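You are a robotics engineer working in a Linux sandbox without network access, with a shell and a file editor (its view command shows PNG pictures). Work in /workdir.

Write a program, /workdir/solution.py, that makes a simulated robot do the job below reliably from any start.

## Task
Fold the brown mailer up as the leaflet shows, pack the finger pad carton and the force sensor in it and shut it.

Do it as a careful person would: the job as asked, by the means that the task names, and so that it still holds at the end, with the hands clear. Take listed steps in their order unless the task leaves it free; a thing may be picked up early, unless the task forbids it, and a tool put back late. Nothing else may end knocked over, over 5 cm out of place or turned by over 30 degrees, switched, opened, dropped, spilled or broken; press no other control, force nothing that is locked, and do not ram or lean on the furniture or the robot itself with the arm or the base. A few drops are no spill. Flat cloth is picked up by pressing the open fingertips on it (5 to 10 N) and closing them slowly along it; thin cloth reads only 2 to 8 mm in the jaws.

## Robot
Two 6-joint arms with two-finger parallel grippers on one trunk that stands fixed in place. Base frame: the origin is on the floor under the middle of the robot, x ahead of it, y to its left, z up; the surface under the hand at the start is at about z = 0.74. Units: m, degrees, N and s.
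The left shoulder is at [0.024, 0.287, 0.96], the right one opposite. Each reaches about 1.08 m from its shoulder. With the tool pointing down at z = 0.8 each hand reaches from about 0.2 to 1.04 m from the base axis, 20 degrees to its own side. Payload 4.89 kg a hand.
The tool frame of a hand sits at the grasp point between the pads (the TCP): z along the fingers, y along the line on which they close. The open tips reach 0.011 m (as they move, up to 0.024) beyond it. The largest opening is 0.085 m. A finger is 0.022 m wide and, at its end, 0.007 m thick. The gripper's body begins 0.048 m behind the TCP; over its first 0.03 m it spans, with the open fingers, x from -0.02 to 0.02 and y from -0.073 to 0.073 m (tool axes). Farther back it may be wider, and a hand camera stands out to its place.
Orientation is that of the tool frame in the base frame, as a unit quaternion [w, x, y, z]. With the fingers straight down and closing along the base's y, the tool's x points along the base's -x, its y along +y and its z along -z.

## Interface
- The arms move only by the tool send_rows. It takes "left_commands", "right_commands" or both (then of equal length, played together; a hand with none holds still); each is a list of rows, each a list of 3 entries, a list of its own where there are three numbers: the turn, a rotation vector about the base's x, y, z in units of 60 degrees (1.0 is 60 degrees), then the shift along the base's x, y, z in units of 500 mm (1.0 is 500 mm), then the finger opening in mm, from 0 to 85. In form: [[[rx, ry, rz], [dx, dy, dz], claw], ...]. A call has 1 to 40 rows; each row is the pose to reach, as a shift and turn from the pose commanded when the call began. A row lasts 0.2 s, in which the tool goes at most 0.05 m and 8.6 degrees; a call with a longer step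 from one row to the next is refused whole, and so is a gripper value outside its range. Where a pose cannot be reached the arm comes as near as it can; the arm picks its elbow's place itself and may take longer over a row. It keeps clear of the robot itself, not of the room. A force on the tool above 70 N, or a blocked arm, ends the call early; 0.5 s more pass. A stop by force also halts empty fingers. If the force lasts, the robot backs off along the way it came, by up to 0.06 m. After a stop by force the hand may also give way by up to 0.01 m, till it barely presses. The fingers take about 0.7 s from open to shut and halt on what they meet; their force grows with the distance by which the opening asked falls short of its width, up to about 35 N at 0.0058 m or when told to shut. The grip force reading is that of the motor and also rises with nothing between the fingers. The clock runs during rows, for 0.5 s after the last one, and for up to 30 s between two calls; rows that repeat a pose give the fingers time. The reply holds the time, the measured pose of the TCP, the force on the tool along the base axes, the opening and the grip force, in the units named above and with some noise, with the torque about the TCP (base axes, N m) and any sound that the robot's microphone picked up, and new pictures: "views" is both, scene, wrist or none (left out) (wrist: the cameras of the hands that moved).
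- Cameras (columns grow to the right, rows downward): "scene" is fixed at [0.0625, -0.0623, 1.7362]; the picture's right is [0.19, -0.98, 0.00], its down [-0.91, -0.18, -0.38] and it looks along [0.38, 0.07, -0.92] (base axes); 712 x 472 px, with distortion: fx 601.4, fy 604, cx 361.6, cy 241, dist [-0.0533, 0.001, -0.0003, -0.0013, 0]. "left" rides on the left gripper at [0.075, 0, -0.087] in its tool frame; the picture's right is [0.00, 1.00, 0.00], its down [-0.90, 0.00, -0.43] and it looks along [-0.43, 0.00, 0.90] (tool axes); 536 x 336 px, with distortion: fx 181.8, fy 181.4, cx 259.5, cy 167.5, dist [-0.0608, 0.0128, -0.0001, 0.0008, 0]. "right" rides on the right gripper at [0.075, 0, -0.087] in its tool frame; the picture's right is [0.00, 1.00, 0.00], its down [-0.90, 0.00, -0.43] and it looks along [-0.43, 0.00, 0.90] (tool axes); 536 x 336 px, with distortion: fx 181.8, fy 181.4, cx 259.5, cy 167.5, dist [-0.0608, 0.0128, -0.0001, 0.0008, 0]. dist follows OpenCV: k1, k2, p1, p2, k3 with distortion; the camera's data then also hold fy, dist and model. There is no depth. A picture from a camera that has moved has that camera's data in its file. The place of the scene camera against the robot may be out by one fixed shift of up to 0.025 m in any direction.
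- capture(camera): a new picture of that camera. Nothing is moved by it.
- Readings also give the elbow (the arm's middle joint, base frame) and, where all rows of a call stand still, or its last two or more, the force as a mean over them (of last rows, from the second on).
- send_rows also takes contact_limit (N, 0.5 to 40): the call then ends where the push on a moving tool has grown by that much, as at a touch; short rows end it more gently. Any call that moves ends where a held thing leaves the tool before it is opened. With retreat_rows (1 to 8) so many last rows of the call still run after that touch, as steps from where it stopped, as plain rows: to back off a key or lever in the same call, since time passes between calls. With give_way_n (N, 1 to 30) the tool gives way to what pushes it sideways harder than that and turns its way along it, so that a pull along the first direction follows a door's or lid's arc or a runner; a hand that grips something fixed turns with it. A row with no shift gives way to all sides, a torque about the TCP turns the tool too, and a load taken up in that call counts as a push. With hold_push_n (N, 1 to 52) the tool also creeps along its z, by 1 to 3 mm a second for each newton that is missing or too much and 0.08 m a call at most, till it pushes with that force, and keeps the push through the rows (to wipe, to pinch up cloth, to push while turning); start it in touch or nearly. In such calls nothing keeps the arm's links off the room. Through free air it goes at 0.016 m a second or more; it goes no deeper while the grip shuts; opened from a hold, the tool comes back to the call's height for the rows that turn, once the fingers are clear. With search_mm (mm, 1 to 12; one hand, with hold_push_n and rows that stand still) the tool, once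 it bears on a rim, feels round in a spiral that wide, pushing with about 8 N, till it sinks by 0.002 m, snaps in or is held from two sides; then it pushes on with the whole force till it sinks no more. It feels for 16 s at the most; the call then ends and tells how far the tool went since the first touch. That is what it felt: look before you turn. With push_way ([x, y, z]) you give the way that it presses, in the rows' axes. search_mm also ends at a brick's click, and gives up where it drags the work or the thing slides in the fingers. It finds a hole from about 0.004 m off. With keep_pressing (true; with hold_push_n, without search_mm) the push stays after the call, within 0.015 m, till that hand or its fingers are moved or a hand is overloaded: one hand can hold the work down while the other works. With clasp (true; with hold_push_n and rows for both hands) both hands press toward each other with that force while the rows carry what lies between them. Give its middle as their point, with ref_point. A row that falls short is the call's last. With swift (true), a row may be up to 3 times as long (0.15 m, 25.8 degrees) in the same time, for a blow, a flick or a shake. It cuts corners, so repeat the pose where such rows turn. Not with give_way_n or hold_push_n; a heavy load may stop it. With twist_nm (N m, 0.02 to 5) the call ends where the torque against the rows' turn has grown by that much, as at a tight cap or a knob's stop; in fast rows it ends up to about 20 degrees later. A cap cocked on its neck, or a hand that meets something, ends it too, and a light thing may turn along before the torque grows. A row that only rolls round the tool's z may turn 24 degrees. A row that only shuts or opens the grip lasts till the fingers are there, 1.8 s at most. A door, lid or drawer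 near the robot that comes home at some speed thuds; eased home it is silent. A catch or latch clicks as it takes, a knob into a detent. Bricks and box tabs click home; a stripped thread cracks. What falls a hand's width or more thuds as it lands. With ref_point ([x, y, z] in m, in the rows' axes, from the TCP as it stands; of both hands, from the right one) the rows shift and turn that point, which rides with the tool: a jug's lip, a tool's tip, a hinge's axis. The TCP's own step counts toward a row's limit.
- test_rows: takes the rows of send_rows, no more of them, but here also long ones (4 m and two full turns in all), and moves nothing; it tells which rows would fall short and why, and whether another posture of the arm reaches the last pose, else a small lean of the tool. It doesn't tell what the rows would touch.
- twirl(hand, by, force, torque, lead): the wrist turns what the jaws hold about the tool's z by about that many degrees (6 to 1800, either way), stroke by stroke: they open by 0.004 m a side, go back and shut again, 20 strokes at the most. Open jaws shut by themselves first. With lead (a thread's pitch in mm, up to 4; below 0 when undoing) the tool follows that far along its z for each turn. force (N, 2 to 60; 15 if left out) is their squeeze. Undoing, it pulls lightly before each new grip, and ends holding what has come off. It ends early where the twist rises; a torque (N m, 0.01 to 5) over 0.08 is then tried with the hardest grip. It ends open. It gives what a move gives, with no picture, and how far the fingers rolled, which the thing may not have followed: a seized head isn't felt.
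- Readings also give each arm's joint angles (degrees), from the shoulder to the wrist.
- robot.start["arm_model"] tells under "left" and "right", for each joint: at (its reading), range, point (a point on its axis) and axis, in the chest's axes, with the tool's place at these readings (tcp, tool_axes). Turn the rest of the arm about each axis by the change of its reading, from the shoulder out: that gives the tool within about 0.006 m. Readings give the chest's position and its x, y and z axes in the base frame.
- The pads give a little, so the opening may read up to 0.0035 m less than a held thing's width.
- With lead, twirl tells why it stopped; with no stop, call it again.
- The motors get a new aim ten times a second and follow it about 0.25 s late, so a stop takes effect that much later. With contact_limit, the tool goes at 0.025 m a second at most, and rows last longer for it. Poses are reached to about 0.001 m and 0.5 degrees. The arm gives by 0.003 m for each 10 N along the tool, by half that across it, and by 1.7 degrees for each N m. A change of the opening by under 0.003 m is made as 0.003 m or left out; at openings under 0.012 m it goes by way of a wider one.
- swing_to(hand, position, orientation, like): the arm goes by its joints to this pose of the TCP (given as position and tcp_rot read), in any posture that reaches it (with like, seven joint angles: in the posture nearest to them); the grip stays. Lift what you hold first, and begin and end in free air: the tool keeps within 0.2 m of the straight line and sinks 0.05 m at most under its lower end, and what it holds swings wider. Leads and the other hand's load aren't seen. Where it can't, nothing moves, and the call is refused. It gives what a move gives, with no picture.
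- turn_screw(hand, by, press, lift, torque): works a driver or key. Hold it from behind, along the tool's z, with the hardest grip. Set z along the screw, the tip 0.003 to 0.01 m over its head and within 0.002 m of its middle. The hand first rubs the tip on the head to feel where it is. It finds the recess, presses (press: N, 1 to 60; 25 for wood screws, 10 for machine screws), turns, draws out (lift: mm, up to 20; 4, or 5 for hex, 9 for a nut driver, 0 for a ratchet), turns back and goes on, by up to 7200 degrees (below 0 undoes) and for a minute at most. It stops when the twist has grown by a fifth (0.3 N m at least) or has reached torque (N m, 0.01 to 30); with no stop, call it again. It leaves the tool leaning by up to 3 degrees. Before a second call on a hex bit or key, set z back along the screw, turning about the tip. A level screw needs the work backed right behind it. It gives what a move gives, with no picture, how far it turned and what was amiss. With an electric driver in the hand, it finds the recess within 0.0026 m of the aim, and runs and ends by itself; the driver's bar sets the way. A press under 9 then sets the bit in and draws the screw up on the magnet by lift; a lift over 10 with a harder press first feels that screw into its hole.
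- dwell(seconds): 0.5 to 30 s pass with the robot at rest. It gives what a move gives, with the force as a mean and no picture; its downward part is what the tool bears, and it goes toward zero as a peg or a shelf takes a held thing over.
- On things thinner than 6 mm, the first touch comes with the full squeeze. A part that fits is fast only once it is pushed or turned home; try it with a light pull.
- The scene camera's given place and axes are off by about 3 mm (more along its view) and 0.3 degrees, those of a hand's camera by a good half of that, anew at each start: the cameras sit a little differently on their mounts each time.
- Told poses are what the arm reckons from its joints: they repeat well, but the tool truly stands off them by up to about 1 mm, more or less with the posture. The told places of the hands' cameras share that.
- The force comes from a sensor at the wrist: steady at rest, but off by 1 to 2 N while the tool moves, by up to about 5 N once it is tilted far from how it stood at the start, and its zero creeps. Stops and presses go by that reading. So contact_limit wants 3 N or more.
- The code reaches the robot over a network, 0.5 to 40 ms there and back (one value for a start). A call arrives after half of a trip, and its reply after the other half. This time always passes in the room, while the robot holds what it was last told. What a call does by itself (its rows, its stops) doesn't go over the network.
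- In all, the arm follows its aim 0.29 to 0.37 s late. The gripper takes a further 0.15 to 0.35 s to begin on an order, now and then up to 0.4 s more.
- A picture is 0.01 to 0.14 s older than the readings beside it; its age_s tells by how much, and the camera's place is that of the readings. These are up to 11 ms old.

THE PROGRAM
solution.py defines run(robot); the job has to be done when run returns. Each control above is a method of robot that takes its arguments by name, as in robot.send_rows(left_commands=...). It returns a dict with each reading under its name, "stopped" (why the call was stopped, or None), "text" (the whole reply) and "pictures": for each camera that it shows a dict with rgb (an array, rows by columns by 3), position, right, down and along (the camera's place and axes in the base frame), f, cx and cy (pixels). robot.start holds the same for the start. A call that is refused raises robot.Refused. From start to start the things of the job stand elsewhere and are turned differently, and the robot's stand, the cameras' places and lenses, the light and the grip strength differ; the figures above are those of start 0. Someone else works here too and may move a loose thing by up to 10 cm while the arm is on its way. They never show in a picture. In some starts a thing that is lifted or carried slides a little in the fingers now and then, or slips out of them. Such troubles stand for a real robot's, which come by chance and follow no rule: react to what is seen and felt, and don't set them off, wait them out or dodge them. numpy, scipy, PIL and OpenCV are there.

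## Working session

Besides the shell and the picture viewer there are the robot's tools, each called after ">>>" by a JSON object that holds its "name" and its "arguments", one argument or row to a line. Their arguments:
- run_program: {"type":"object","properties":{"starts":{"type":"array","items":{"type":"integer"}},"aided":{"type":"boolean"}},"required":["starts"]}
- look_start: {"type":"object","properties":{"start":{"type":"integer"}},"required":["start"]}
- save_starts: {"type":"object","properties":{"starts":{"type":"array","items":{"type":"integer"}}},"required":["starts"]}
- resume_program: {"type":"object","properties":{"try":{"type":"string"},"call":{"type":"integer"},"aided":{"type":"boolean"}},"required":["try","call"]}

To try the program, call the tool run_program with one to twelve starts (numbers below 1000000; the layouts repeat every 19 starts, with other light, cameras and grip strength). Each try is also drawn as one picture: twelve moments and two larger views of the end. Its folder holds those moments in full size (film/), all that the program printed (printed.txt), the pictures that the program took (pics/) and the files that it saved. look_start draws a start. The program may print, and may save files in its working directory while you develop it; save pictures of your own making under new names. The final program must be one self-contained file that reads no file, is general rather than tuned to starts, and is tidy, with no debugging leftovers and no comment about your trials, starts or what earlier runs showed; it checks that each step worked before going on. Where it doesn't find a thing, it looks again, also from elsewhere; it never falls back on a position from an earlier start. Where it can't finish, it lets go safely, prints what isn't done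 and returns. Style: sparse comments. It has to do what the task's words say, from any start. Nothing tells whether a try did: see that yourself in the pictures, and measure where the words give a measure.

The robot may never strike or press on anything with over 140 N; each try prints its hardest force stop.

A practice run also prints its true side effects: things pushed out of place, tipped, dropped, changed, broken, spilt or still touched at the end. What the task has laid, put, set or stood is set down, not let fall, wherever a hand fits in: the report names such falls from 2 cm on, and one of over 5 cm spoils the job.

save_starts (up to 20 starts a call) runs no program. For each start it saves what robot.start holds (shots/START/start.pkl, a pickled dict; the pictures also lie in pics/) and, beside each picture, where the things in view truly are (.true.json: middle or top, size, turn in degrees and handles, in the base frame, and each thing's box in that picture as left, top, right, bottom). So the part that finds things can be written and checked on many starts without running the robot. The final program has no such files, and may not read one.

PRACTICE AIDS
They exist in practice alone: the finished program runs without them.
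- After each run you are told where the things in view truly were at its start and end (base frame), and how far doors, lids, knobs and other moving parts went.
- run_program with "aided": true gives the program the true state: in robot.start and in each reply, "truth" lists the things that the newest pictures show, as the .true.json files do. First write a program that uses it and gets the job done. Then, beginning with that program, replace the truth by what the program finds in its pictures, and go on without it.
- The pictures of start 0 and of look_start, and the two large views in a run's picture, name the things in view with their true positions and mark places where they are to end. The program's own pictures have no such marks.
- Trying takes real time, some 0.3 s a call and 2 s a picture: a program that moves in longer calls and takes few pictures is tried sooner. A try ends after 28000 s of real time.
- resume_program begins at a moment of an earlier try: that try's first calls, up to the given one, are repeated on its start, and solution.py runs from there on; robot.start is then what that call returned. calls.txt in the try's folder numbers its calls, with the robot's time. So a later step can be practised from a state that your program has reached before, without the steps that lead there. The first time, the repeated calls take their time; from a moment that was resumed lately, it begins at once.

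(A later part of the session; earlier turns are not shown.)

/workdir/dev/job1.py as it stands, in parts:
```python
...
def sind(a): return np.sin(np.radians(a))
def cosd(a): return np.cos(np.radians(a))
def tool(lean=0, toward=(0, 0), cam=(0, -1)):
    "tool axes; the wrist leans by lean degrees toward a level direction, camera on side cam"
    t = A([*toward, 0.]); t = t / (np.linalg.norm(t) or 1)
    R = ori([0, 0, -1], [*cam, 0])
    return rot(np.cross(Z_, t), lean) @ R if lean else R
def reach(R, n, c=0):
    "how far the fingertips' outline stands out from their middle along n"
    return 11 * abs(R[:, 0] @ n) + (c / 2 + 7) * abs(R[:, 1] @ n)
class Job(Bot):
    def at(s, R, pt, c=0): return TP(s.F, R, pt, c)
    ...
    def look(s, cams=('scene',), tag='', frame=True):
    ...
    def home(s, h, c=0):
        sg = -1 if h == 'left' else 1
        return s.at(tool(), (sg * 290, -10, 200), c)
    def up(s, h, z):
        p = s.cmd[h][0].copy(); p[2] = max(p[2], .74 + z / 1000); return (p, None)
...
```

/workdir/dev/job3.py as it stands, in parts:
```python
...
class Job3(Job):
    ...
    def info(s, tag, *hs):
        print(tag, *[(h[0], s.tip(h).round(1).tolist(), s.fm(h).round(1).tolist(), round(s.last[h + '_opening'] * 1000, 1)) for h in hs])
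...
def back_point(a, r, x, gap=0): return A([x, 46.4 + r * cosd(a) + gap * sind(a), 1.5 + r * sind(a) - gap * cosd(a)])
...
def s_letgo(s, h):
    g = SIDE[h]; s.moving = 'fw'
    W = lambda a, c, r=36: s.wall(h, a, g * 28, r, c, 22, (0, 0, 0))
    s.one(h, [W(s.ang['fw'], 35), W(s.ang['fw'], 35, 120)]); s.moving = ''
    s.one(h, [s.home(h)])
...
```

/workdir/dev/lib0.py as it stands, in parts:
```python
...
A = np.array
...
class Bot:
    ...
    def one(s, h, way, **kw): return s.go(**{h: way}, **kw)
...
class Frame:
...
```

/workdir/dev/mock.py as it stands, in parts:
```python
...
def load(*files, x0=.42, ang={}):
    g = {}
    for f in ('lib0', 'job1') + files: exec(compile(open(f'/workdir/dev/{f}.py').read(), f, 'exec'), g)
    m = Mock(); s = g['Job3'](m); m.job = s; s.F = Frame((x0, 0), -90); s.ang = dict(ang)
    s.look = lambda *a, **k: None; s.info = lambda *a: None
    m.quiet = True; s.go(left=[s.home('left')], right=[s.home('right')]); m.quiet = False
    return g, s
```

```bash
cd /workdir; cat dev/model.py; cat dev/vis0.py; ls dev runs runs/023_start7
```

```text
import numpy as np, cv2, pickle, sys, os
sys.path.insert(0, os.path.dirname(__file__))
from lib0 import *
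from vis0 import project
from scipy.spatial import ConvexHull
ARM = pickle.load(open('/workdir/shots/0/start.pkl', 'rb'))['arm_model']
CH = A([0, 0, .96]); J = [0, 1, 3, 4, 5, 6]
def fk(h, q):
    m = ARM[h]; R = np.eye(3); t = np.zeros(3); pts = []; axs = []
    for k, j in enumerate(J):
        p = A(m['point'][j]) + CH; a = A(m['axis'][j])
        pts.append(R @ p + t); axs.append(R @ a)
        Rj = rot(a, q[k] - m['at'][j])
        t = R @ (p - Rj @ p) + t; R = R @ Rj
    T = A(m['tool_axes']).T
    u, _, v = np.linalg.svd(T); T = u @ v
    return R @ (A(m['tcp']) + CH) + t, R @ T, A(pts), A(axs)
def q0(h): return A([ARM[h]['at'][j] for j in J])
def qlim(h): return A([ARM[h]['range'][j] for j in J])
def ik(h, p, R, q):
    q = A(q, float)
    for it in range(60):
        p1, R1, pts, axs = fk(h, q)
        e = np.r_[p - p1, Rot.from_matrix(R @ R1.T).as_rotvec() * .3]
        if np.linalg.norm(e) < 1e-5: break
        Jm = np.vstack([np.cross(axs, p1 - pts).T, axs.T * .3])
        dq = np.degrees(np.linalg.solve(Jm.T @ Jm + 1e-5 * np.eye(6), Jm.T @ e))
        q += dq * min(1, 12 / np.abs(dq).max())
    return q, np.linalg.norm(e)
def box(x, y, z): return A([[a, b, c] for a in x for b in y for c in z], float)
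def prism(yz, w): return A([[s * w, y, z] for y, z in yz for s in (-1, 1)], float)
def link(a, b, r, w):
    return prism([(p[0] + r * np.cos(t), p[1] + r * np.sin(t)) for p in (a, b) for t in np.arange(8) * np.pi / 4], w)
def cyl(r, z0, z1): return A([[r * np.cos(t), r * np.sin(t), z] for t in np.arange(12) * np.pi / 6 for z in (z0, z1)])
def gripper(c):
    "convex parts, tool frame, mm"
    h = c / 2; t = tiplen(c); out = {}
    for s, n in ((1, '+'), (-1, '-')):
        M = A([1, s, 1])
        out['pad' + n] = prism([(h, t), (h + 7, t), (h + 10, t - 10), (h + 13, t - 37.5), (h, t - 37.5)], 11) * M
        out['fol' + n] = link((h + 8, t - 42), (h + 25, t - 51), 6, 13.5) * M
        out['out' + n] = link((h + 25, t - 51), (h + 19.6, t - 98), 6.5, 13.5) * M
        out['inn' + n] = np.vstack([link((h + 7.8, t - 44.6), (12.7, -76.6), 6, 14), link((12.7, -76.6), (12.7, -76.6), 6, 19.5)]) * M
        out['kn' + n] = link((h + 19.6, t - 98), (30.6, -83), 7, 10) * M
    out['palm'] = prism([(-20, -62), (20, -62), (40, -78), (-40, -78)], 22)
    out['base'] = np.vstack([cyl(37.5, -85, -142), cyl(28, -68, -69)])
    out['cam'] = (box((-21, 21), (-21, 21), (-23, 0)) @ ry(-25.5).T) + [75, 0, -87]
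    out['arm'] = box((30, 75), (-8, 8), (-125, -105))
    out['w3'] = cyl(40, -142, -200)
    return out
def caps(h, q):
    p, R, P, X = fk(h, q)
    sh = P[1] ; el = P[2]; a = X[1] * (1 if (P[1] - P[0]) @ X[1] > 0 else -1)
    w1, w2 = P[3], P[4]; w3 = p - R[:, 2] * .242
    u = (w3 - w2) / np.linalg.norm(w3 - w2)
    return [(P[0] - [0, 0, .16], P[0], .065), (P[0], sh, .065), (sh, el + a * .13, .058), (el + a * .15, el - a * .03, .058), (el, w1, .045),
            (w1 - a * .04, w2, .045), (w2 - u * .055, w3, .045), (w3 - R[:, 2] * .055, p - R[:, 2] * .145, .045)]
HALF = dict(
    ear=[(89.7, 49), (130, 49), (134, 53), (134, 92), (106, 107), (89.7, 107)],
    wing=[(82, 111), (95, 113), (110, 122), (125, 137), (136.5, 150), (136.5, 173), (82, 192)])
def panels(a):
    "name -> (polygon xy, R, t) mid-plane in mailer frame, mm"
    out = {}
    def add(n, poly, parent, pivot, axis):
        R0, t0 = out[parent][1:] if parent else (np.eye(3), A([0, 0, 1.5]))
        Rj = rot(axis, a.get(n, 0)); pv = A([*pivot, 0.])
        out[n] = (A(poly, float), R0 @ Rj, t0 + R0 @ (pv - Rj @ pv))
    rect = lambda x0, x1, y0, y1: [(x0, y0), (x1, y0), (x1, y1), (x0, y1)]
    add('base', rect(-93.3, 93.3, -46.4, 46.4), None, (0, 0), (1, 0, 0))
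    add('fw', rect(-90, 90, -109.6, -46.4), 'base', (0, -46.4), (-1, 0, 0))
    add('bw', rect(-90, 90, 46.4, 109.3), 'base', (0, 46.4), (1, 0, 0))
    add('l', rect(-82.5, 82.5, 109.3, 199.1), 'bw', (0, 109.3), (1, 0, 0))
    add('tf', [(-78, 199.1), (78, 199.1), (78, 236), (72, 250), (58, 255.5), (-58, 255.5), (-72, 250), (-78, 236)], 'l', (0, 199.1), (1, 0, 0))
    for s, n in ((1, 'r'), (-1, 'l')):
        ax = (0, -s, 0)
        add(n + 'fe', A(HALF['ear']) * [s, -1], 'fw', (s * 89.7, 0), ax)
        add(n + 'be', A(HALF['ear']) * [s, 1], 'bw', (s * 89.7, 0), ax)
        add(n + 'lw', A(HALF['wing']) * [s, 1], 'l', (s * 82, 0), ax)
        add(n + 'ow', A(rect(93.3, 156.3, -48, 48)) * [s, 1], 'base', (s * 93.3, 0), ax)
        add(n + 'wt', A(rect(156.3, 163.1, -44, 44)) * [s, 1], n + 'ow', (s * 156.3, 0), ax)
        add(n + 'iw', A([(163.1, -44), (225, -41), (225, 41), (163.1, 44)]) * [s, 1], n + 'wt', (s * 163.1, 0), ax)
    return out
def slab(pn): 
    poly, R, t = pn
    return A([[x, y, z] for x, y in poly for z in (-1.5, 1.5)]) @ R.T + t
def cdist(P, Q):
    "signed distance of convex sets (approx outside)"
    D = (P[:, None] - Q[None]).reshape(-1, 3)
    return ConvexHull(D, qhull_options='QJ').equations[:, 3].max()
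def segd(a, b, c, d):
    t = np.linspace(0, 1, 14)[:, None]
    return np.linalg.norm((a + (b - a) * t)[:, None] - (c + (d - c) * t)[None], axis=2).min()
def gworld(F, pose):
    p, R, c = pose
    return {n: (v @ R.T + (p - F.c) * 1000) @ F.R for n, v in gripper(c).items()}
def near(G, S, lim):
    out = {}
    for n, v in G.items():
        for m, w in S.items():
            gap = np.maximum(v.min(0) - w.max(0), w.min(0) - v.max(0)).max()
            if gap > lim: continue
            d = cdist(v, w)
            if d < lim and (m not in out or d < out[m][1]): out[m] = (n, round(d))
    return out
def solids(F, ang, edge=None):
    S = {n: slab(p) for n, p in panels(ang).items()}
    S['table'] = box((-600, 600), (-145, 600), (-30, 0))
    S['leaflet'] = A([[x, y, z] for x in (-400, 400) for y, z in ((285, 0), (478, 265), (500, 0))], float)
    return S
QS = {}
def check(F, poses, ang, lim=4, tag='', pr=True):
    S = solids(F, ang); res = []; C = {}; G = {}
    for h, pose in poses.items():
        q, e = ik(h, pose[0], pose[1], QS.get(h, q0(h))); QS[h] = q
        L = qlim(h); mg = np.minimum(q - L[:, 0], L[:, 1] - q)
        G[h] = gworld(F, pose); C[h] = caps(h, q)
        low = min(min(a[2], b[2]) - r for a, b, r in C[h][4:]) - .74
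        lf = min(min((F.inv(x) - [0, 285, 0]) @ A([0, -.81, .59]) for x in (a, b)) - r * 1000 for a, b, r in C[h][3:])
        body = min(min(np.hypot(max(x[0] - .14, 0), max(x[2] - .80, 0)) for x in (a, b)) - r for a, b, r in C[h][4:])
        own = min(segd(a, b, c, d) - r - s for a, b, r in C[h][5:] for c, d, s in C[h][:3])
        res.append(f"{h[0]}: q={q.round().astype(int).tolist()}" + (' IKFAIL' if e > 1e-3 else '') + (f' LIM{mg.min():.0f}' if mg.min() < 8 else '') + (f' low{low*1000:.0f}' if low < .03 else '') + (f' leaf{lf:.0f}' if lf < 30 else '') + (f' body{body*1000:.0f}' if body < .05 else '') + (f' own{own*1000:.0f}' if own < .04 else '') + ' ' + ' '.join(f'{m}:{n}{d:+d}' for m, (n, d) in near(G[h], S, lim).items()))
    if len(poses) == 2:
        d = min(segd(a, b, c, d) - r - s for a, b, r in C['left'] for c, d, s in C['right'])
        g = near(G['left'], G['right'], 40)
        res.append(f"arms {d*1000:.0f} " + (str(min(((v[1], v[0], k) for k, v in g.items()))) if g else ''))
    if pr: print(tag, ' | '.join(res))
    return G, C
def render(F, poses, ang, view=(-60, 25), scale=1.1, centre=(0, 20, 70), size=(520, 420)):
    az, el = np.radians(view)
    d = A([np.cos(az) * np.cos(el), np.sin(az) * np.cos(el), np.sin(el)]); r = np.cross([0, 0, 1], d); r /= np.linalg.norm(r); u = np.cross(d, r)
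    items = [(slab(p), (110, 160, 205)) for p in panels(ang).values()]
    for h, pose in poses.items():
        items += [(v, (170, 110, 90) if h == 'left' else (100, 150, 100)) for v in gworld(F, pose).values()]
    im = np.full((size[1], size[0], 3), 255, np.uint8); zb = np.full((size[1], size[0]), -1e9)
    Y, X = np.mgrid[:size[1], :size[0]]
    for v, col in items:
        w = v - centre; S = np.c_[w @ r * scale + size[0] / 2, -w @ u * scale + size[1] / 2, w @ d * scale]
        H = ConvexHull(S, qhull_options='QJ')
        for sx, eq in zip(H.simplices, H.equations):
            if eq[2] < 1e-3: continue
            m = np.zeros(zb.shape, np.uint8); cv2.fillConvexPoly(m, (S[sx, :2] * 16).astype(np.int32), 1, shift=4)
            ys, xs = np.nonzero(m)
            z = np.clip(-(eq[0] * xs + eq[1] * ys + eq[3]) / eq[2], S[sx, 2].min(), S[sx, 2].max()); k = z > zb[ys, xs]
            zb[ys[k], xs[k]] = z[k]; im[ys[k], xs[k]] = A(col) * (.75 + .4 * eq[:3] @ A([.35, -.7, .6]))
    return im
import numpy as np, cv2
def project(cam, P):
    P=np.asarray(P,float); d=P-cam['position']
    z=d@cam['along']; x=d@cam['right']/z; y=d@cam['down']/z
    k1,k2,p1,p2,k3=cam['dist']; r2=x*x+y*y; g=1+k1*r2+k2*r2*r2+k3*r2**3
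    xd=x*g+2*p1*x*y+p2*(r2+2*x*x); yd=y*g+p1*(r2+2*y*y)+2*p2*x*y
    return np.stack([cam['f']*xd+cam['cx'],cam['fy']*yd+cam['cy']],-1)
def ortho(cam,c,yaw,z,xr,yr,res):
    X,Y=np.meshgrid(np.arange(xr[0],xr[1],res),np.arange(yr[1],yr[0],-res))
    a=np.radians(yaw)
    P=np.stack([c[0]+X*np.cos(a)-Y*np.sin(a),c[1]+X*np.sin(a)+Y*np.cos(a),X*0+z],-1)
    uv=project(cam,P).astype(np.float32)
    return cv2.remap(cam['rgb'],uv[...,0],uv[...,1],cv2.INTER_CUBIC)
dev:
chk.py
e1.py
e2.py
e3.py
e4.py
e5.py
e6.py
e7.py
job1.py
job2.py
job3.py
lib0.py
m.py
mock.py
model.py
vis0.py

runs:
002_start0
003_start0
004_start0
005_start0
006_start0
007_start0
008_start0
009_start0
010_start0
011_start0
012_start0
013_start7
014_start7
015_start7
016_start7
017_start7
018_start7
019_start14
019_start2
019_start26
019_start9
020_start7
021_start7
022_start7
023_start7

runs/023_start7:
calls.txt
film
film.png
pics
printed.txt
solution.py
```

View /workdir/runs/023_start7/film.png

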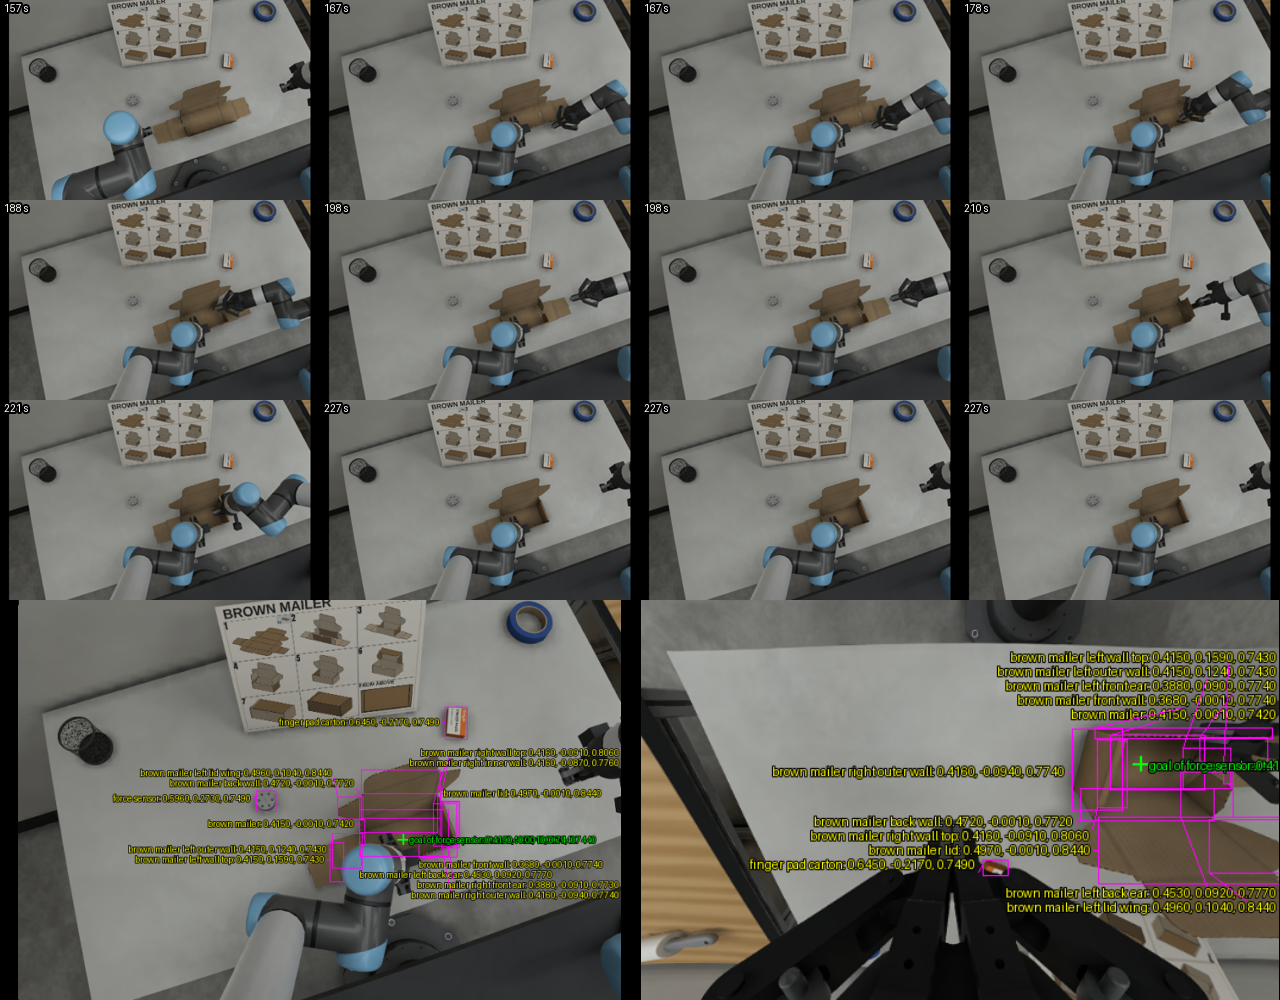

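```bash
cd /workdir; cat runs/023_start7/printed.txt; tail -30 runs/023_start7/calls.txt | cut -c1-200; cat shots/7/pics/*scene*.true.json | head -c 5000
```

```text
lifted T ([0.414, 0.0, 0.785], -90.0, 12) {'fw': 60.0, 'lfe': 86.2, 'riw': 0.7, 'rwt': -0.6, 'lbe': 81.2, 'rfe': 86.0, 'bw': 73.1, 'l': 0.7, 'rbe': 82.0}
up ('r', [107.7, 1.1, 105.5], [3.6, 2.0, 0.7], 0.0)
up T ([0.415, 0.0, 0.743], -90.0, 1) {'riw': 5.5, 'fw': 86.9, 'rwt': 6.2, 'lfe': 86.2, 'rlw': -3.6, 'row': 80.9, 'rfe': 88.1, 'rbe': 85.8, 'lbe': 81.2, 'bw': 71.9, 'l': 0.6}
over ('r', [49.0, 0.6, 67.8], [0.1, 0.6, 1.8], 0.0)
over T ([0.415, 0.0, 0.743], -90.0, 1) {'riw': 12.0, 'fw': 87.2, 'rwt': 77.4, 'lfe': 86.2, 'row': 90.4, 'rfe': 90.0, 'rbe': 90.0, 'l': 0.6, 'bw': 71.9, 'rlw': -3.6, 'lbe': 81.2}
open ('r', [78.4, 0.8, 68.9], [-0.8, 0.0, 0.9], 60.4)
open T ([0.415, 0.0, 0.743], -90.0, 1) {'riw': 9.3, 'rwt': 83.8, 'fw': 87.0, 'row': 84.8, 'rfe': 88.7, 'lfe': 86.2, 'rbe': 87.3, 'rlw': -3.6, 'lbe': 81.2, 'bw': 71.9, 'l': 0.6}
down ('r', [81.9, 1.0, 26.3], [-1.3, -0.1, 1.7], 36.7)
down T ([0.415, -0.001, 0.742], -90.0, 1) {'riw': 53.7, 'rwt': 94.9, 'row': 88.7, 'rfe': 89.2, 'rbe': 88.9, 'fw': 87.2, 'lfe': 86.2, 'rlw': -3.6, 'bw': 71.8, 'lbe': 81.2, 'l': 0.6}
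shut ('r', [83.9, 1.0, 23.7], [-2.4, 0.3, 0.3], 24.8)
 T ([0.415, -0.001, 0.742], -90.0, 1) {'riw': 64.1, 'row': 89.0, 'rwt': 95.3, 'rfe': 89.2, 'rbe': 89.3, 'fw': 87.2, 'lfe': 86.2, 'rlw': -3.6, 'bw': 71.8, 'lbe': 81.2, 'l': 0.6}
shut ('r', [86.3, 1.2, 23.9], [-3.8, 0.0, -0.0], 20.8)
 T ([0.415, -0.002, 0.743], -90.0, 1) {'riw': 74.7, 'row': 89.0, 'rwt': 89.8, 'rfe': 89.3, 'rbe': 89.0, 'fw': 87.0, 'lfe': 86.2, 'rlw': -3.6, 'bw': 71.7, 'lbe': 81.2, 'l': 0.6}
shut ('r', [88.4, 1.5, 24.7], [-2.5, 0.3, 1.8], 14.4)
 T ([0.415, -0.001, 0.742], -90.0, 1) {'riw': 99.0, 'row': 89.3, 'rwt': 73.8, 'rfe': 89.3, 'rbe': 89.1, 'fw': 87.1, 'lfe': 86.2, 'rlw': -3.6, 'lbe': 81.2, 'bw': 71.7, 'l': 0.6}
shut ('r', [90.1, 1.4, 24.4], [-0.5, 1.0, 2.4], 9.2)
[]
 T ([0.415, 0.0, 0.742], -90.0, 1) {'riw': 111.1, 'row': 90.0, 'rwt': 69.0, 'rfe': 89.5, 'rbe': 89.5, 'fw': 87.4, 'lfe': 86.2, 'rlw': -3.6, 'lbe': 81.2, 'bw': 71.7, 'l': 0.6}
loose T ([0.415, -0.001, 0.742], -90.0, 1) {'riw': 104.4, 'row': 89.7, 'rwt': 74.7, 'rfe': 89.4, 'rbe': 89.3, 'fw': 87.3, 'lfe': 86.2, 'rlw': -3.6, 'lbe': 81.2, 'bw': 71.7, 'l': 0.6}
done T ([0.415, -0.001, 0.742], -90.0, 1) {'fw': 87.2, 'lfe': 86.2, 'lbe': 81.2, 'bw': 71.7, 'rfe': 89.4, 'riw': 103.6, 'rwt': 75.6, 'row': 89.7, 'l': 0.6, 'llw': 0.6}
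85 198.2 s send_rows
86 198.2 s capture
87 198.3 s capture
88 198.3 s capture
89 201.8 s send_rows
90 203.5 s send_rows
91 203.5 s capture
92 204.9 s send_rows
93 206.7 s send_rows
94 210.0 s send_rows
95 210.0 s capture
96 213.1 s send_rows
97 213.1 s capture
98 214.7 s send_rows
99 214.7 s capture
100 217.2 s send_rows
101 217.2 s capture
102 218.5 s send_rows
103 218.5 s capture
104 219.8 s send_rows
105 219.8 s capture
106 221.2 s send_rows
107 221.2 s capture
108 223.2 s send_rows
109 223.2 s capture
110 224.7 s send_rows
111 224.8 s capture
112 227.1 s send_rows
113 227.1 s capture
114 227.1 s capture
{"time_s": 0.0, "things": [{"name": "brown mailer", "centre": [0.472, 0.091, 0.741], "size": [0.186, 0.093, 0.003], "yaw": -96.0, "tilt": 0, "foot_top_z": [0.74, 0.743], "box": [350, 237, 454, 304]}, {"name": "finger pad carton", "centre": [0.645, -0.217, 0.749], "size": [0.07, 0.045, 0.018], "yaw": 154.0, "tilt": 0, "foot_top_z": [0.74, 0.758], "box": [504, 126, 530, 164]}, {"name": "brown mailer inside", "top": [0.476, 0.091, 0.743], "size": [0.142, 0.066], "yaw": -96.0}, {"name": "force sensor", "centre": [0.596, 0.273, 0.749], "size": [0.045, 0.045, 0.018], "yaw": 17.0, "tilt": 0, "foot_top_z": [0.74, 0.758], "box": [281, 225, 304, 249]}, {"name": "brown mailer right inner wall", "centre": [0.451, -0.102, 0.741], "handles": [[0.448, -0.125, 0.741]], "moves": "turns", "axis": [-0.99, 0.11, 0.0], "pivot": [0.454, -0.071, 0.741], "now": -0.0, "shut_open": [90.0, 0.0], "box": [478, 227, 519, 275]}, {"name": "brown mailer right wall top", "centre": [0.454, -0.068, 0.741], "moves": "turns", "axis": [-0.99, 0.11, 0.0], "pivot": [0.455, -0.064, 0.741], "now": -0.0, "shut_open": [90.0, 0.0], "box": [475, 232, 489, 276]}, {"name": "brown mailer right back ear", "centre": [0.536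, -0.027, 0.741], "handles": [[0.531, -0.041, 0.741]], "moves": "turns", "axis": [-0.99, 0.11, 0.0], "pivot": [0.54, -0.007, 0.741], "now": 0.0, "shut_open": [90.0, 0.0], "box": [434, 207, 462, 236]}, {"name": "brown mailer right outer wall", "centre": [0.458, -0.033, 0.741], "moves": "turns", "axis": [-0.99, 0.11, 0.0], "pivot": [0.462, -0.002, 0.741], "now": -0.0, "shut_open": [90.0, 0.0], "box": [443, 231, 487, 284]}, {"name": "brown mailer right lid wing", "centre": [0.613, -0.03, 0.741], "handles": [[0.619, -0.054, 0.741]], "moves": "turns", "axis": [-0.99, 0.11, 0.0], "pivot": [0.615, -0.007, 0.741], "now": 0.0, "shut_open": [90.0, 0.0], "box": [421, 170, 452, 207]}, {"name": "brown mailer left inner wall", "centre": [0.493, 0.284, 0.741], "handles": [[0.496, 0.307, 0.741]], "moves": "turns", "axis": [0.99, -0.11, 0.0], "pivot": [0.49, 0.253, 0.741], "now": -0.0, "shut_open": [90.0, 0.0], "box": [283, 265, 323, 314]}, {"name": "brown mailer left wall top", "centre": [0.489, 0.25, 0.741], "moves": "turns", "axis": [0.99, -0.11, 0.0], "pivot": [0.489, 0.246, 0.741], "now": -0.0, "shut_open": [90.0, 0.0], "box": [314, 264, 326, 310]}, {"name": "brown mailer right front ear", "centre": [0.384, -0.01, 0.741], "handles": [[0.386, -0.025, 0.741]], "moves": "turns", "axis": [-0.99, 0.11, 0.0], "pivot": [0.384, 0.01, 0.741], "now": -0.0, "shut_open": [90.0, 0.0], "box": [453, 282, 480, 315]}, {"name": "brown mailer left back ear", "centre": [0.56, 0.192, 0.741], "handles": [[0.558, 0.207, 0.741]], "moves": "turns", "axis": [0.99, -0.11, 0.0], "pivot": [0.56, 0.172, 0.741], "now": 0.0, "shut_open": [90.0, 0.0], "box": [325, 226, 351, 258]}, {"name": "brown mailer left outer wall", "centre": [0.485, 0.215, 0.741], "moves": "turns", "axis": [0.99, -0.11, 0.0], "pivot": [0.482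, 0.184, 0.741], "now": -0.0, "shut_open": [90.0, 0.0], "box": [317, 256, 359, 310]}, {"name": "brown mailer left lid wing", "centre": [0.636, 0.178, 0.741], "handles": [[0.647, 0.201, 0.741]], "moves": "turns", "axis": [0.99, -0.11, 0.0], "pivot": [0.633, 0.156, 0.741], "now": 0.0, "shut_open": [90.0, 0.0], "box": [316, 185, 349, 223]}, {"name": "pen pot", "centre": [0.848, 0.63, 0.789], "size": [0.08, 0.08, 0.098], "yaw": -90.0, "tilt": 0, "foot_top_z": [0.74, 0.838]}]}
```

```bash
cd /workdir; cat > dev/m.py <<'EOF'
def s_t1(s):
    h = 'right'
    # push the back wall upright with a bar from the right, behind it
    B = tool(55, (1, 0), (-1, 0))
    def bar(a, r=48, x=70):
        n = A([0, -sind(a), cosd(a)])
        return s.at(B, back_point(a, r, x, 1.5 + reach(B, n)))
    s.moving = ''
    s.one(h, [s.at(B, (200, 100, 100)), s.at(B, (150, 100, 45)), bar(60, x=120), bar(60)])
    s.moving = 'bw l tf rbe lbe llw rlw'
    for a in (76, 82, 88, 92):
        s.one(h, [bar(a)] * 3); s.info('bar', h); s.look(('left',), '', False)
    s.one(h, [bar(60)] * 3); s.look(('left',), 'free', False)
    s.ang['bw'] = 85; s.moving = ''
    s.one(h, [bar(60, x=150), s.at(B, (200, 60, 130))])
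    R = tool(10, (1, 0))
    s.one(h, [s.at(R, (89, 0, 120), 0), s.at(R, (89, 0, 72), 0)])
    for n in (5, 10, 20):
        s.one(h, [(None, None)] * 8, hold_push_n=n, push_way=[0, 0, -1]); s.info('top', h); s.look(('left',), '', False)
        print(s.last['text'][-400:])
    s.one(h, [s.up(h, 120)]); s.one(h, [s.home(h)]); s.look(('left', 'scene'), 'free', False)
    s_letgo(s, 'left'); s.look(('left', 'scene'), 'letgo', False)
def run(robot):
    s = Job3(robot); s.ang = dict(fw=88); s.F = Frame((.415, -.001), -90); s.claw['left'] = 0
    s_t1(s)
EOF
cd dev; python3 -c "
from mock import *
g,s=load('job3','m',ang=dict(fw=88,bw=72,lfe=86,rfe=90,lbe=81,rbe=90,row=90,rwt=76,riw=104))
g['s_hold'](s,'left'); g['s_t1'](s)"; cd ..; cat dev/lib0.py dev/job1.py dev/job3.py dev/m.py > solution.py
```

```text
s_t1:8 n=18 R rlw -9 inn-@17; R bw 1 pad-@17; R l 2 pad-@17; R rbe 4 pad-@17
s_t1:11 n=3 R row 2 pad-@0
s_t1:11 n=3 R row -3 pad-@0; R rwt 1 pad-@0; R riw 1 pad-@0
s_t1:11 n=3 R row -6 pad-@0; R rwt -2 pad-@0; R riw -2 pad-@0
s_t1:16 n=15 R rwt 5 pad-@14
s_t1:18 n=8 R rwt 5 pad-@0

s_t1:18 n=8 R rwt 5 pad-@0

s_t1:18 n=8 R rwt 5 pad-@0
```

```bash
cd /workdir; sed -i 's/B = tool(55, (1, 0), (-1, 0))/B = tool(62, (1, .35), (-1, -.35))/; s/def bar(a, r=48, x=70)/def bar(a, r=42, x=75)/' dev/m.py; cd dev; python3 -c "
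from mock import *
g,s=load('job3','m',ang=dict(fw=88,bw=72,lfe=86,rfe=90,lbe=81,rbe=90,row=90,rwt=76,riw=104))
g['s_hold'](s,'left'); g['s_t1'](s)"; cd ..; cat dev/lib0.py dev/job1.py dev/job3.py dev/m.py > solution.py
```

```text
s_t1:11 n=3 R row 4 pad-@0
s_t1:11 n=3 R row 0 pad-@0; R rwt 4 pad-@0; R riw 3 pad-@0
s_t1:16 n=13 R rwt 5 pad-@12
s_t1:18 n=8 R rwt 5 pad-@0

s_t1:18 n=8 R rwt 5 pad-@0

s_t1:18 n=8 R rwt 5 pad-@0
```

>>> {"name": "resume_program", "arguments": {
  "try": "023_start7",
  "call": 114,
  "aided": true
}}

```text
start 7: the program ran to its end; ended at 257 s after 27 calls; force stops 0; side effects: none; picture: runs/024_start7/film.png
truly, at the start (base frame, m): brown mailer middle [0.472, 0.091, 0.741], turned -96.0 degrees; finger pad carton middle [0.645, -0.217, 0.749], turned 154.0 degrees; brown mailer inside top [0.476, 0.091, 0.743], turned -96.0 degrees; force sensor middle [0.596, 0.273, 0.749], turned 17.0 degrees; brown mailer right inner wall middle [0.451, -0.102, 0.741], turned to -0.0 degrees (shut 90.0, open 0.0); brown mailer right wall top middle [0.454, -0.068, 0.741], turned to -0.0 degrees (shut 90.0, open 0.0); brown mailer right back ear middle [0.536, -0.027, 0.741], turned to 0.0 degrees (shut 90.0, open 0.0); brown mailer right outer wall middle [0.458, -0.033, 0.741], turned to -0.0 degrees (shut 90.0, open 0.0); brown mailer right lid wing middle [0.613, -0.03, 0.741], turned to 0.0 degrees (shut 90.0, open 0.0); brown mailer left inner wall middle [0.493, 0.284, 0.741], turned to -0.0 degrees (shut 90.0, open 0.0); brown mailer left wall top middle [0.489, 0.25, 0.741], turned to -0.0 degrees (shut 90.0, open 0.0); brown mailer right front ear middle [0.384, -0.01, 0.741], turned to -0.0 degrees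 (shut 90.0, open 0.0); brown mailer left back ear middle [0.56, 0.192, 0.741], turned to 0.0 degrees (shut 90.0, open 0.0); brown mailer left outer wall middle [0.485, 0.215, 0.741], turned to -0.0 degrees (shut 90.0, open 0.0); brown mailer left lid wing middle [0.636, 0.178, 0.741], turned to 0.0 degrees (shut 90.0, open 0.0); pen pot middle [0.848, 0.63, 0.789], turned -90.0 degrees
truly, at the end (base frame, m): brown mailer middle [0.415, -0.001, 0.741], turned -90.0 degrees; finger pad carton middle [0.645, -0.217, 0.749], turned 154.0 degrees; brown mailer inside top [0.419, -0.001, 0.743], turned -90.0 degrees; force sensor middle [0.596, 0.273, 0.749], turned 17.0 degrees; brown mailer right lid wing middle [0.466, -0.106, 0.849], turned to -3.7 degrees (shut 90.0, open 0.0); brown mailer left lid wing middle [0.464, 0.104, 0.849], turned to 0.6 degrees (shut 90.0, open 0.0); brown mailer left inner wall middle [0.415, 0.193, 0.742], turned to 0.4 degrees (shut 90.0, open 0.0); brown mailer right wall top middle [0.415, -0.091, 0.804], turned to 90.7 degrees (shut 90.0, open 0.0); brown mailer left wall top middle [0.415, 0.159, 0.742], turned to 0.1 degrees (shut 90.0, open 0.0); brown mailer right outer wall middle [0.415, -0.095, 0.773], turned to 89.5 degrees (shut 90.0, open 0.0); brown mailer right front ear middle [0.388, -0.091, 0.772], turned to 89.4 degrees (shut 90.0, open 0.0); brown mailer right inner wall middle [0.415, -0.087, 0.774], turned to 88.6 degrees (shut 90.0, open 0.0); brown mailer right back ear middle [0.442, -0.091, 0.772], turned to 89.4 degrees (shut 90.0, open 0.0); brown mailer left front ear middle [0.388, 0.09, 0.772], turned to 86.2 degrees (shut 90.0, open 0.0); brown mailer left outer wall middle [0.415, 0.124, 0.742],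 turned to 0.3 degrees (shut 90.0, open 0.0); brown mailer left back ear middle [0.443, 0.092, 0.772], turned to 81.2 degrees (shut 90.0, open 0.0)
truly, parts that move: brown mailer right inner wall turns from 90 (shut) to 0 (open) degrees: -0 at the start, -0 to 111.1 on the way, 88.6 at the end; brown mailer right wall top turns from 90 (shut) to 0 (open) degrees: -0 at the start, -0.6 to 95.3 on the way, 90.7 at the end; brown mailer right back ear turns from 90 (shut) to 0 (open) degrees: 0 at the start, 0 to 90 on the way, 89.4 at the end; brown mailer right outer wall turns from 90 (shut) to 0 (open) degrees: -0 at the start, -0 to 90.4 on the way, 89.5 at the end; brown mailer right lid wing turns from 90 (shut) to 0 (open) degrees: 0 at the start, -3.7 to 0 on the way, -3.7 at the end; brown mailer left inner wall turns from 90 (shut) to 0 (open) degrees: -0 at the start, -0 to 0.4 on the way, 0.4 at the end; brown mailer left wall top turns from 90 (shut) to 0 (open) degrees: -0 at the start, -0 to 0.1 on the way, 0.1 at the end; brown mailer right front ear turns from 90 (shut) to 0 (open) degrees: -0 at the start, -0 to 90 on the way, 89.4 at the end
9.4, 'fw': 90.6, 'rlw': -3.6, 'lfe': 86.2, 'rwt': 76.6, 'riw': 102.6, 'row': 89.7, 'rfe': 89.4, 'lbe': 81.2, 'bw': 88.6}
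free T ([0.415, -0.001, 0.742], -90.0, 1) {'fw': 87.3, 'rbe': 89.4, 'lfe': 86.2, 'rlw': -3.6, 'row': 89.7, 'riw': 102.2, 'rwt': 76.9, 'lbe': 81.2, 'bw': 87.9, 'rfe': 89.4}
top ('r', [88.8, 0.0, 66.2], [0.9, 0.1, 2.8], 0.0)
 T ([0.416, 0.0, 0.742], -90.0, 0) {'rwt': 80.5, 'fw': 87.8, 'riw': 98.7, 'rlw': -3.6, 'row': 89.6, 'lfe': 86.2, 'rfe': 89.4, 'rbe': 89.4, 'lbe': 81.2, 'bw': 88.2}
 force: [0.06, -0.91, 2.84]
right_wrist_torque: [0.07, 0.16, 0.07]
right_opening: 0.0
right_gripper_force: 17.9
right_joint angles: [21.5, 13.3, 0.0, 129.3, 146.0, 80.7, 21.7]
right_elbow: [0.1478, -0.378, 1.3744]
right joints allow a turn about the tool's z of: [150.0, -190.0]
chest position: [-0.0002, -0.0, 0.96]
chest axes: [[1.0, 0.0, 0.0001], [0.0, 1.0, 0.0], [-0.0001, 0.0, 1.0]]
heard: click
top ('r', [88.1, -0.2, 65.6], [1.2, -1.6, 9.5], 0.0)
 T ([0.416, 0.0, 0.742], -90.0, 1) {'rwt': 80.6, 'fw': 87.9, 'riw': 98.6, 'rlw': -3.7, 'row': 90.1, 'lfe': 86.2, 'rfe': 89.6, 'rbe': 89.6, 'lbe': 81.2, 'bw': 88.2}
]
right_mean force: [-1.61, -1.16, 9.47]
right_wrist_torque: [0.1, 0.17, 0.08]
right_opening: 0.0
right_gripper_force: 17.6
right_joint angles: [21.6, 13.4, 0.0, 129.3, 146.2, 80.7, 21.7]
right_elbow: [0.1489, -0.3772, 1.3729]
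right joints allow a turn about the tool's z of: [150.0, -190.0]
chest position: [-0.0002, -0.0, 0.96]
chest axes: [[1.0, 0.0, 0.0002], [0.0, 1.0, 0.0], [-0.0002, 0.0, 1.0]]
top ('r', [88.6, 0.1, 65.0], [0.9, -3.3, 18.4], 0.0)
 T ([0.416, 0.0, 0.742], -90.0, 1) {'rwt': 90.7, 'fw': 87.9, 'riw': 88.7, 'row': 89.7, 'rlw': -3.7, 'rfe': 89.4, 'lfe': 86.2, 'rbe': 89.4, 'lbe': 81.2, 'bw': 88.3}
6]
right_mean force: [-3.3, -0.9, 18.39]
right_wrist_torque: [0.15, 0.22, 0.1]
right_opening: 0.0
right_gripper_force: 18.0
right_joint angles: [21.4, 13.5, 0.0, 129.5, 146.6, 80.6, 21.6]
right_elbow: [0.1498, -0.3771, 1.3729]
right joints allow a turn about the tool's z of: [150.0, -190.0]
chest position: [-0.0004, -0.0, 0.96]
chest axes: [[1.0, 0.0, 0.0003], [0.0, 1.0, 0.0], [-0.0003, 0.0, 1.0]]
SHORT right 0.0074
SHORT right 0.0079
free T ([0.415, -0.001, 0.743], -90.0, 0) {'fw': 87.9, 'lfe': 86.2, 'lbe': 81.2, 'bw': 88.3, 'llw': 0.6, 'rfe': 89.4, 'riw': 88.6, 'rwt': 90.7, 'row': 89.5}
letgo T ([0.415, -0.001, 0.741], -90.0, 0) {'rlw': -3.7, 'llw': 0.6, 'rwt': 90.7, 'row': 89.5, 'rfe': 89.4, 'riw': 88.6, 'rbe': 89.4, 'lfe': 86.2, 'lbe': 81.2}
```

```bash
cd /workdir; head -12 runs/024_start7/printed.txt; tail -5 runs/024_start7/calls.txt
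```

```text
bar ('r', [75.2, 68.7, 39.6], [3.8, 4.8, 1.6], 0.0)
 T ([0.415, -0.001, 0.743], -90.0, 0) {'fw': 88.1, 'rbe': 89.3, 'rlw': -3.6, 'lfe': 86.2, 'rwt': 76.4, 'riw': 102.7, 'row': 89.7, 'bw': 75.8, 'lbe': 81.2, 'rfe': 89.4}
bar ('r', [75.5, 64.8, 42.3], [4.7, 6.8, 2.1], 0.0)
 T ([0.414, -0.001, 0.744], -91.0, 2) {'fw': 90.5, 'rbe': 89.5, 'rlw': -3.6, 'lfe': 86.2, 'riw': 102.7, 'row': 89.7, 'rwt': 76.4, 'bw': 76.1, 'lbe': 81.2, 'rfe': 89.4}
bar ('r', [75.9, 60.6, 43.9], [6.7, 10.2, 2.0], 0.0)
 T ([0.412, -0.001, 0.745], -92.0, 3) {'fw': 91.2, 'rbe': 89.7, 'rlw': -3.6, 'lfe': 86.2, 'riw': 102.7, 'row': 89.7, 'rwt': 76.4, 'bw': 76.8, 'lbe': 81.2, 'rfe': 89.4}
bar ('r', [74.6, 55.5, 44.3], [2.9, 4.5, 1.6], 0.0)
 T ([0.415, -0.001, 0.745], -90.0, 3) {'rbe': 89.4, 'fw': 90.6, 'rlw': -3.6, 'lfe': 86.2, 'rwt': 76.6, 'riw': 102.6, 'row': 89.7, 'rfe': 89.4, 'lbe': 81.2, 'bw': 88.6}
free T ([0.415, -0.001, 0.742], -90.0, 1) {'fw': 87.3, 'rbe': 89.4, 'lfe': 86.2, 'rlw': -3.6, 'row': 89.7, 'riw': 102.2, 'rwt': 76.9, 'lbe': 81.2, 'bw': 87.9, 'rfe': 89.4}
top ('r', [88.8, 0.0, 66.2], [0.9, 0.1, 2.8], 0.0)
 T ([0.416, 0.0, 0.742], -90.0, 0) {'rwt': 80.5, 'fw': 87.8, 'riw': 98.7, 'rlw': -3.6, 'row': 89.6, 'lfe': 86.2, 'rfe': 89.4, 'rbe': 89.4, 'lbe': 81.2, 'bw': 88.2}
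 force: [0.06, -0.91, 2.84]
137 252.7 s capture
138 254.3 s send_rows
139 257.4 s send_rows
140 257.4 s capture
141 257.4 s capture
```

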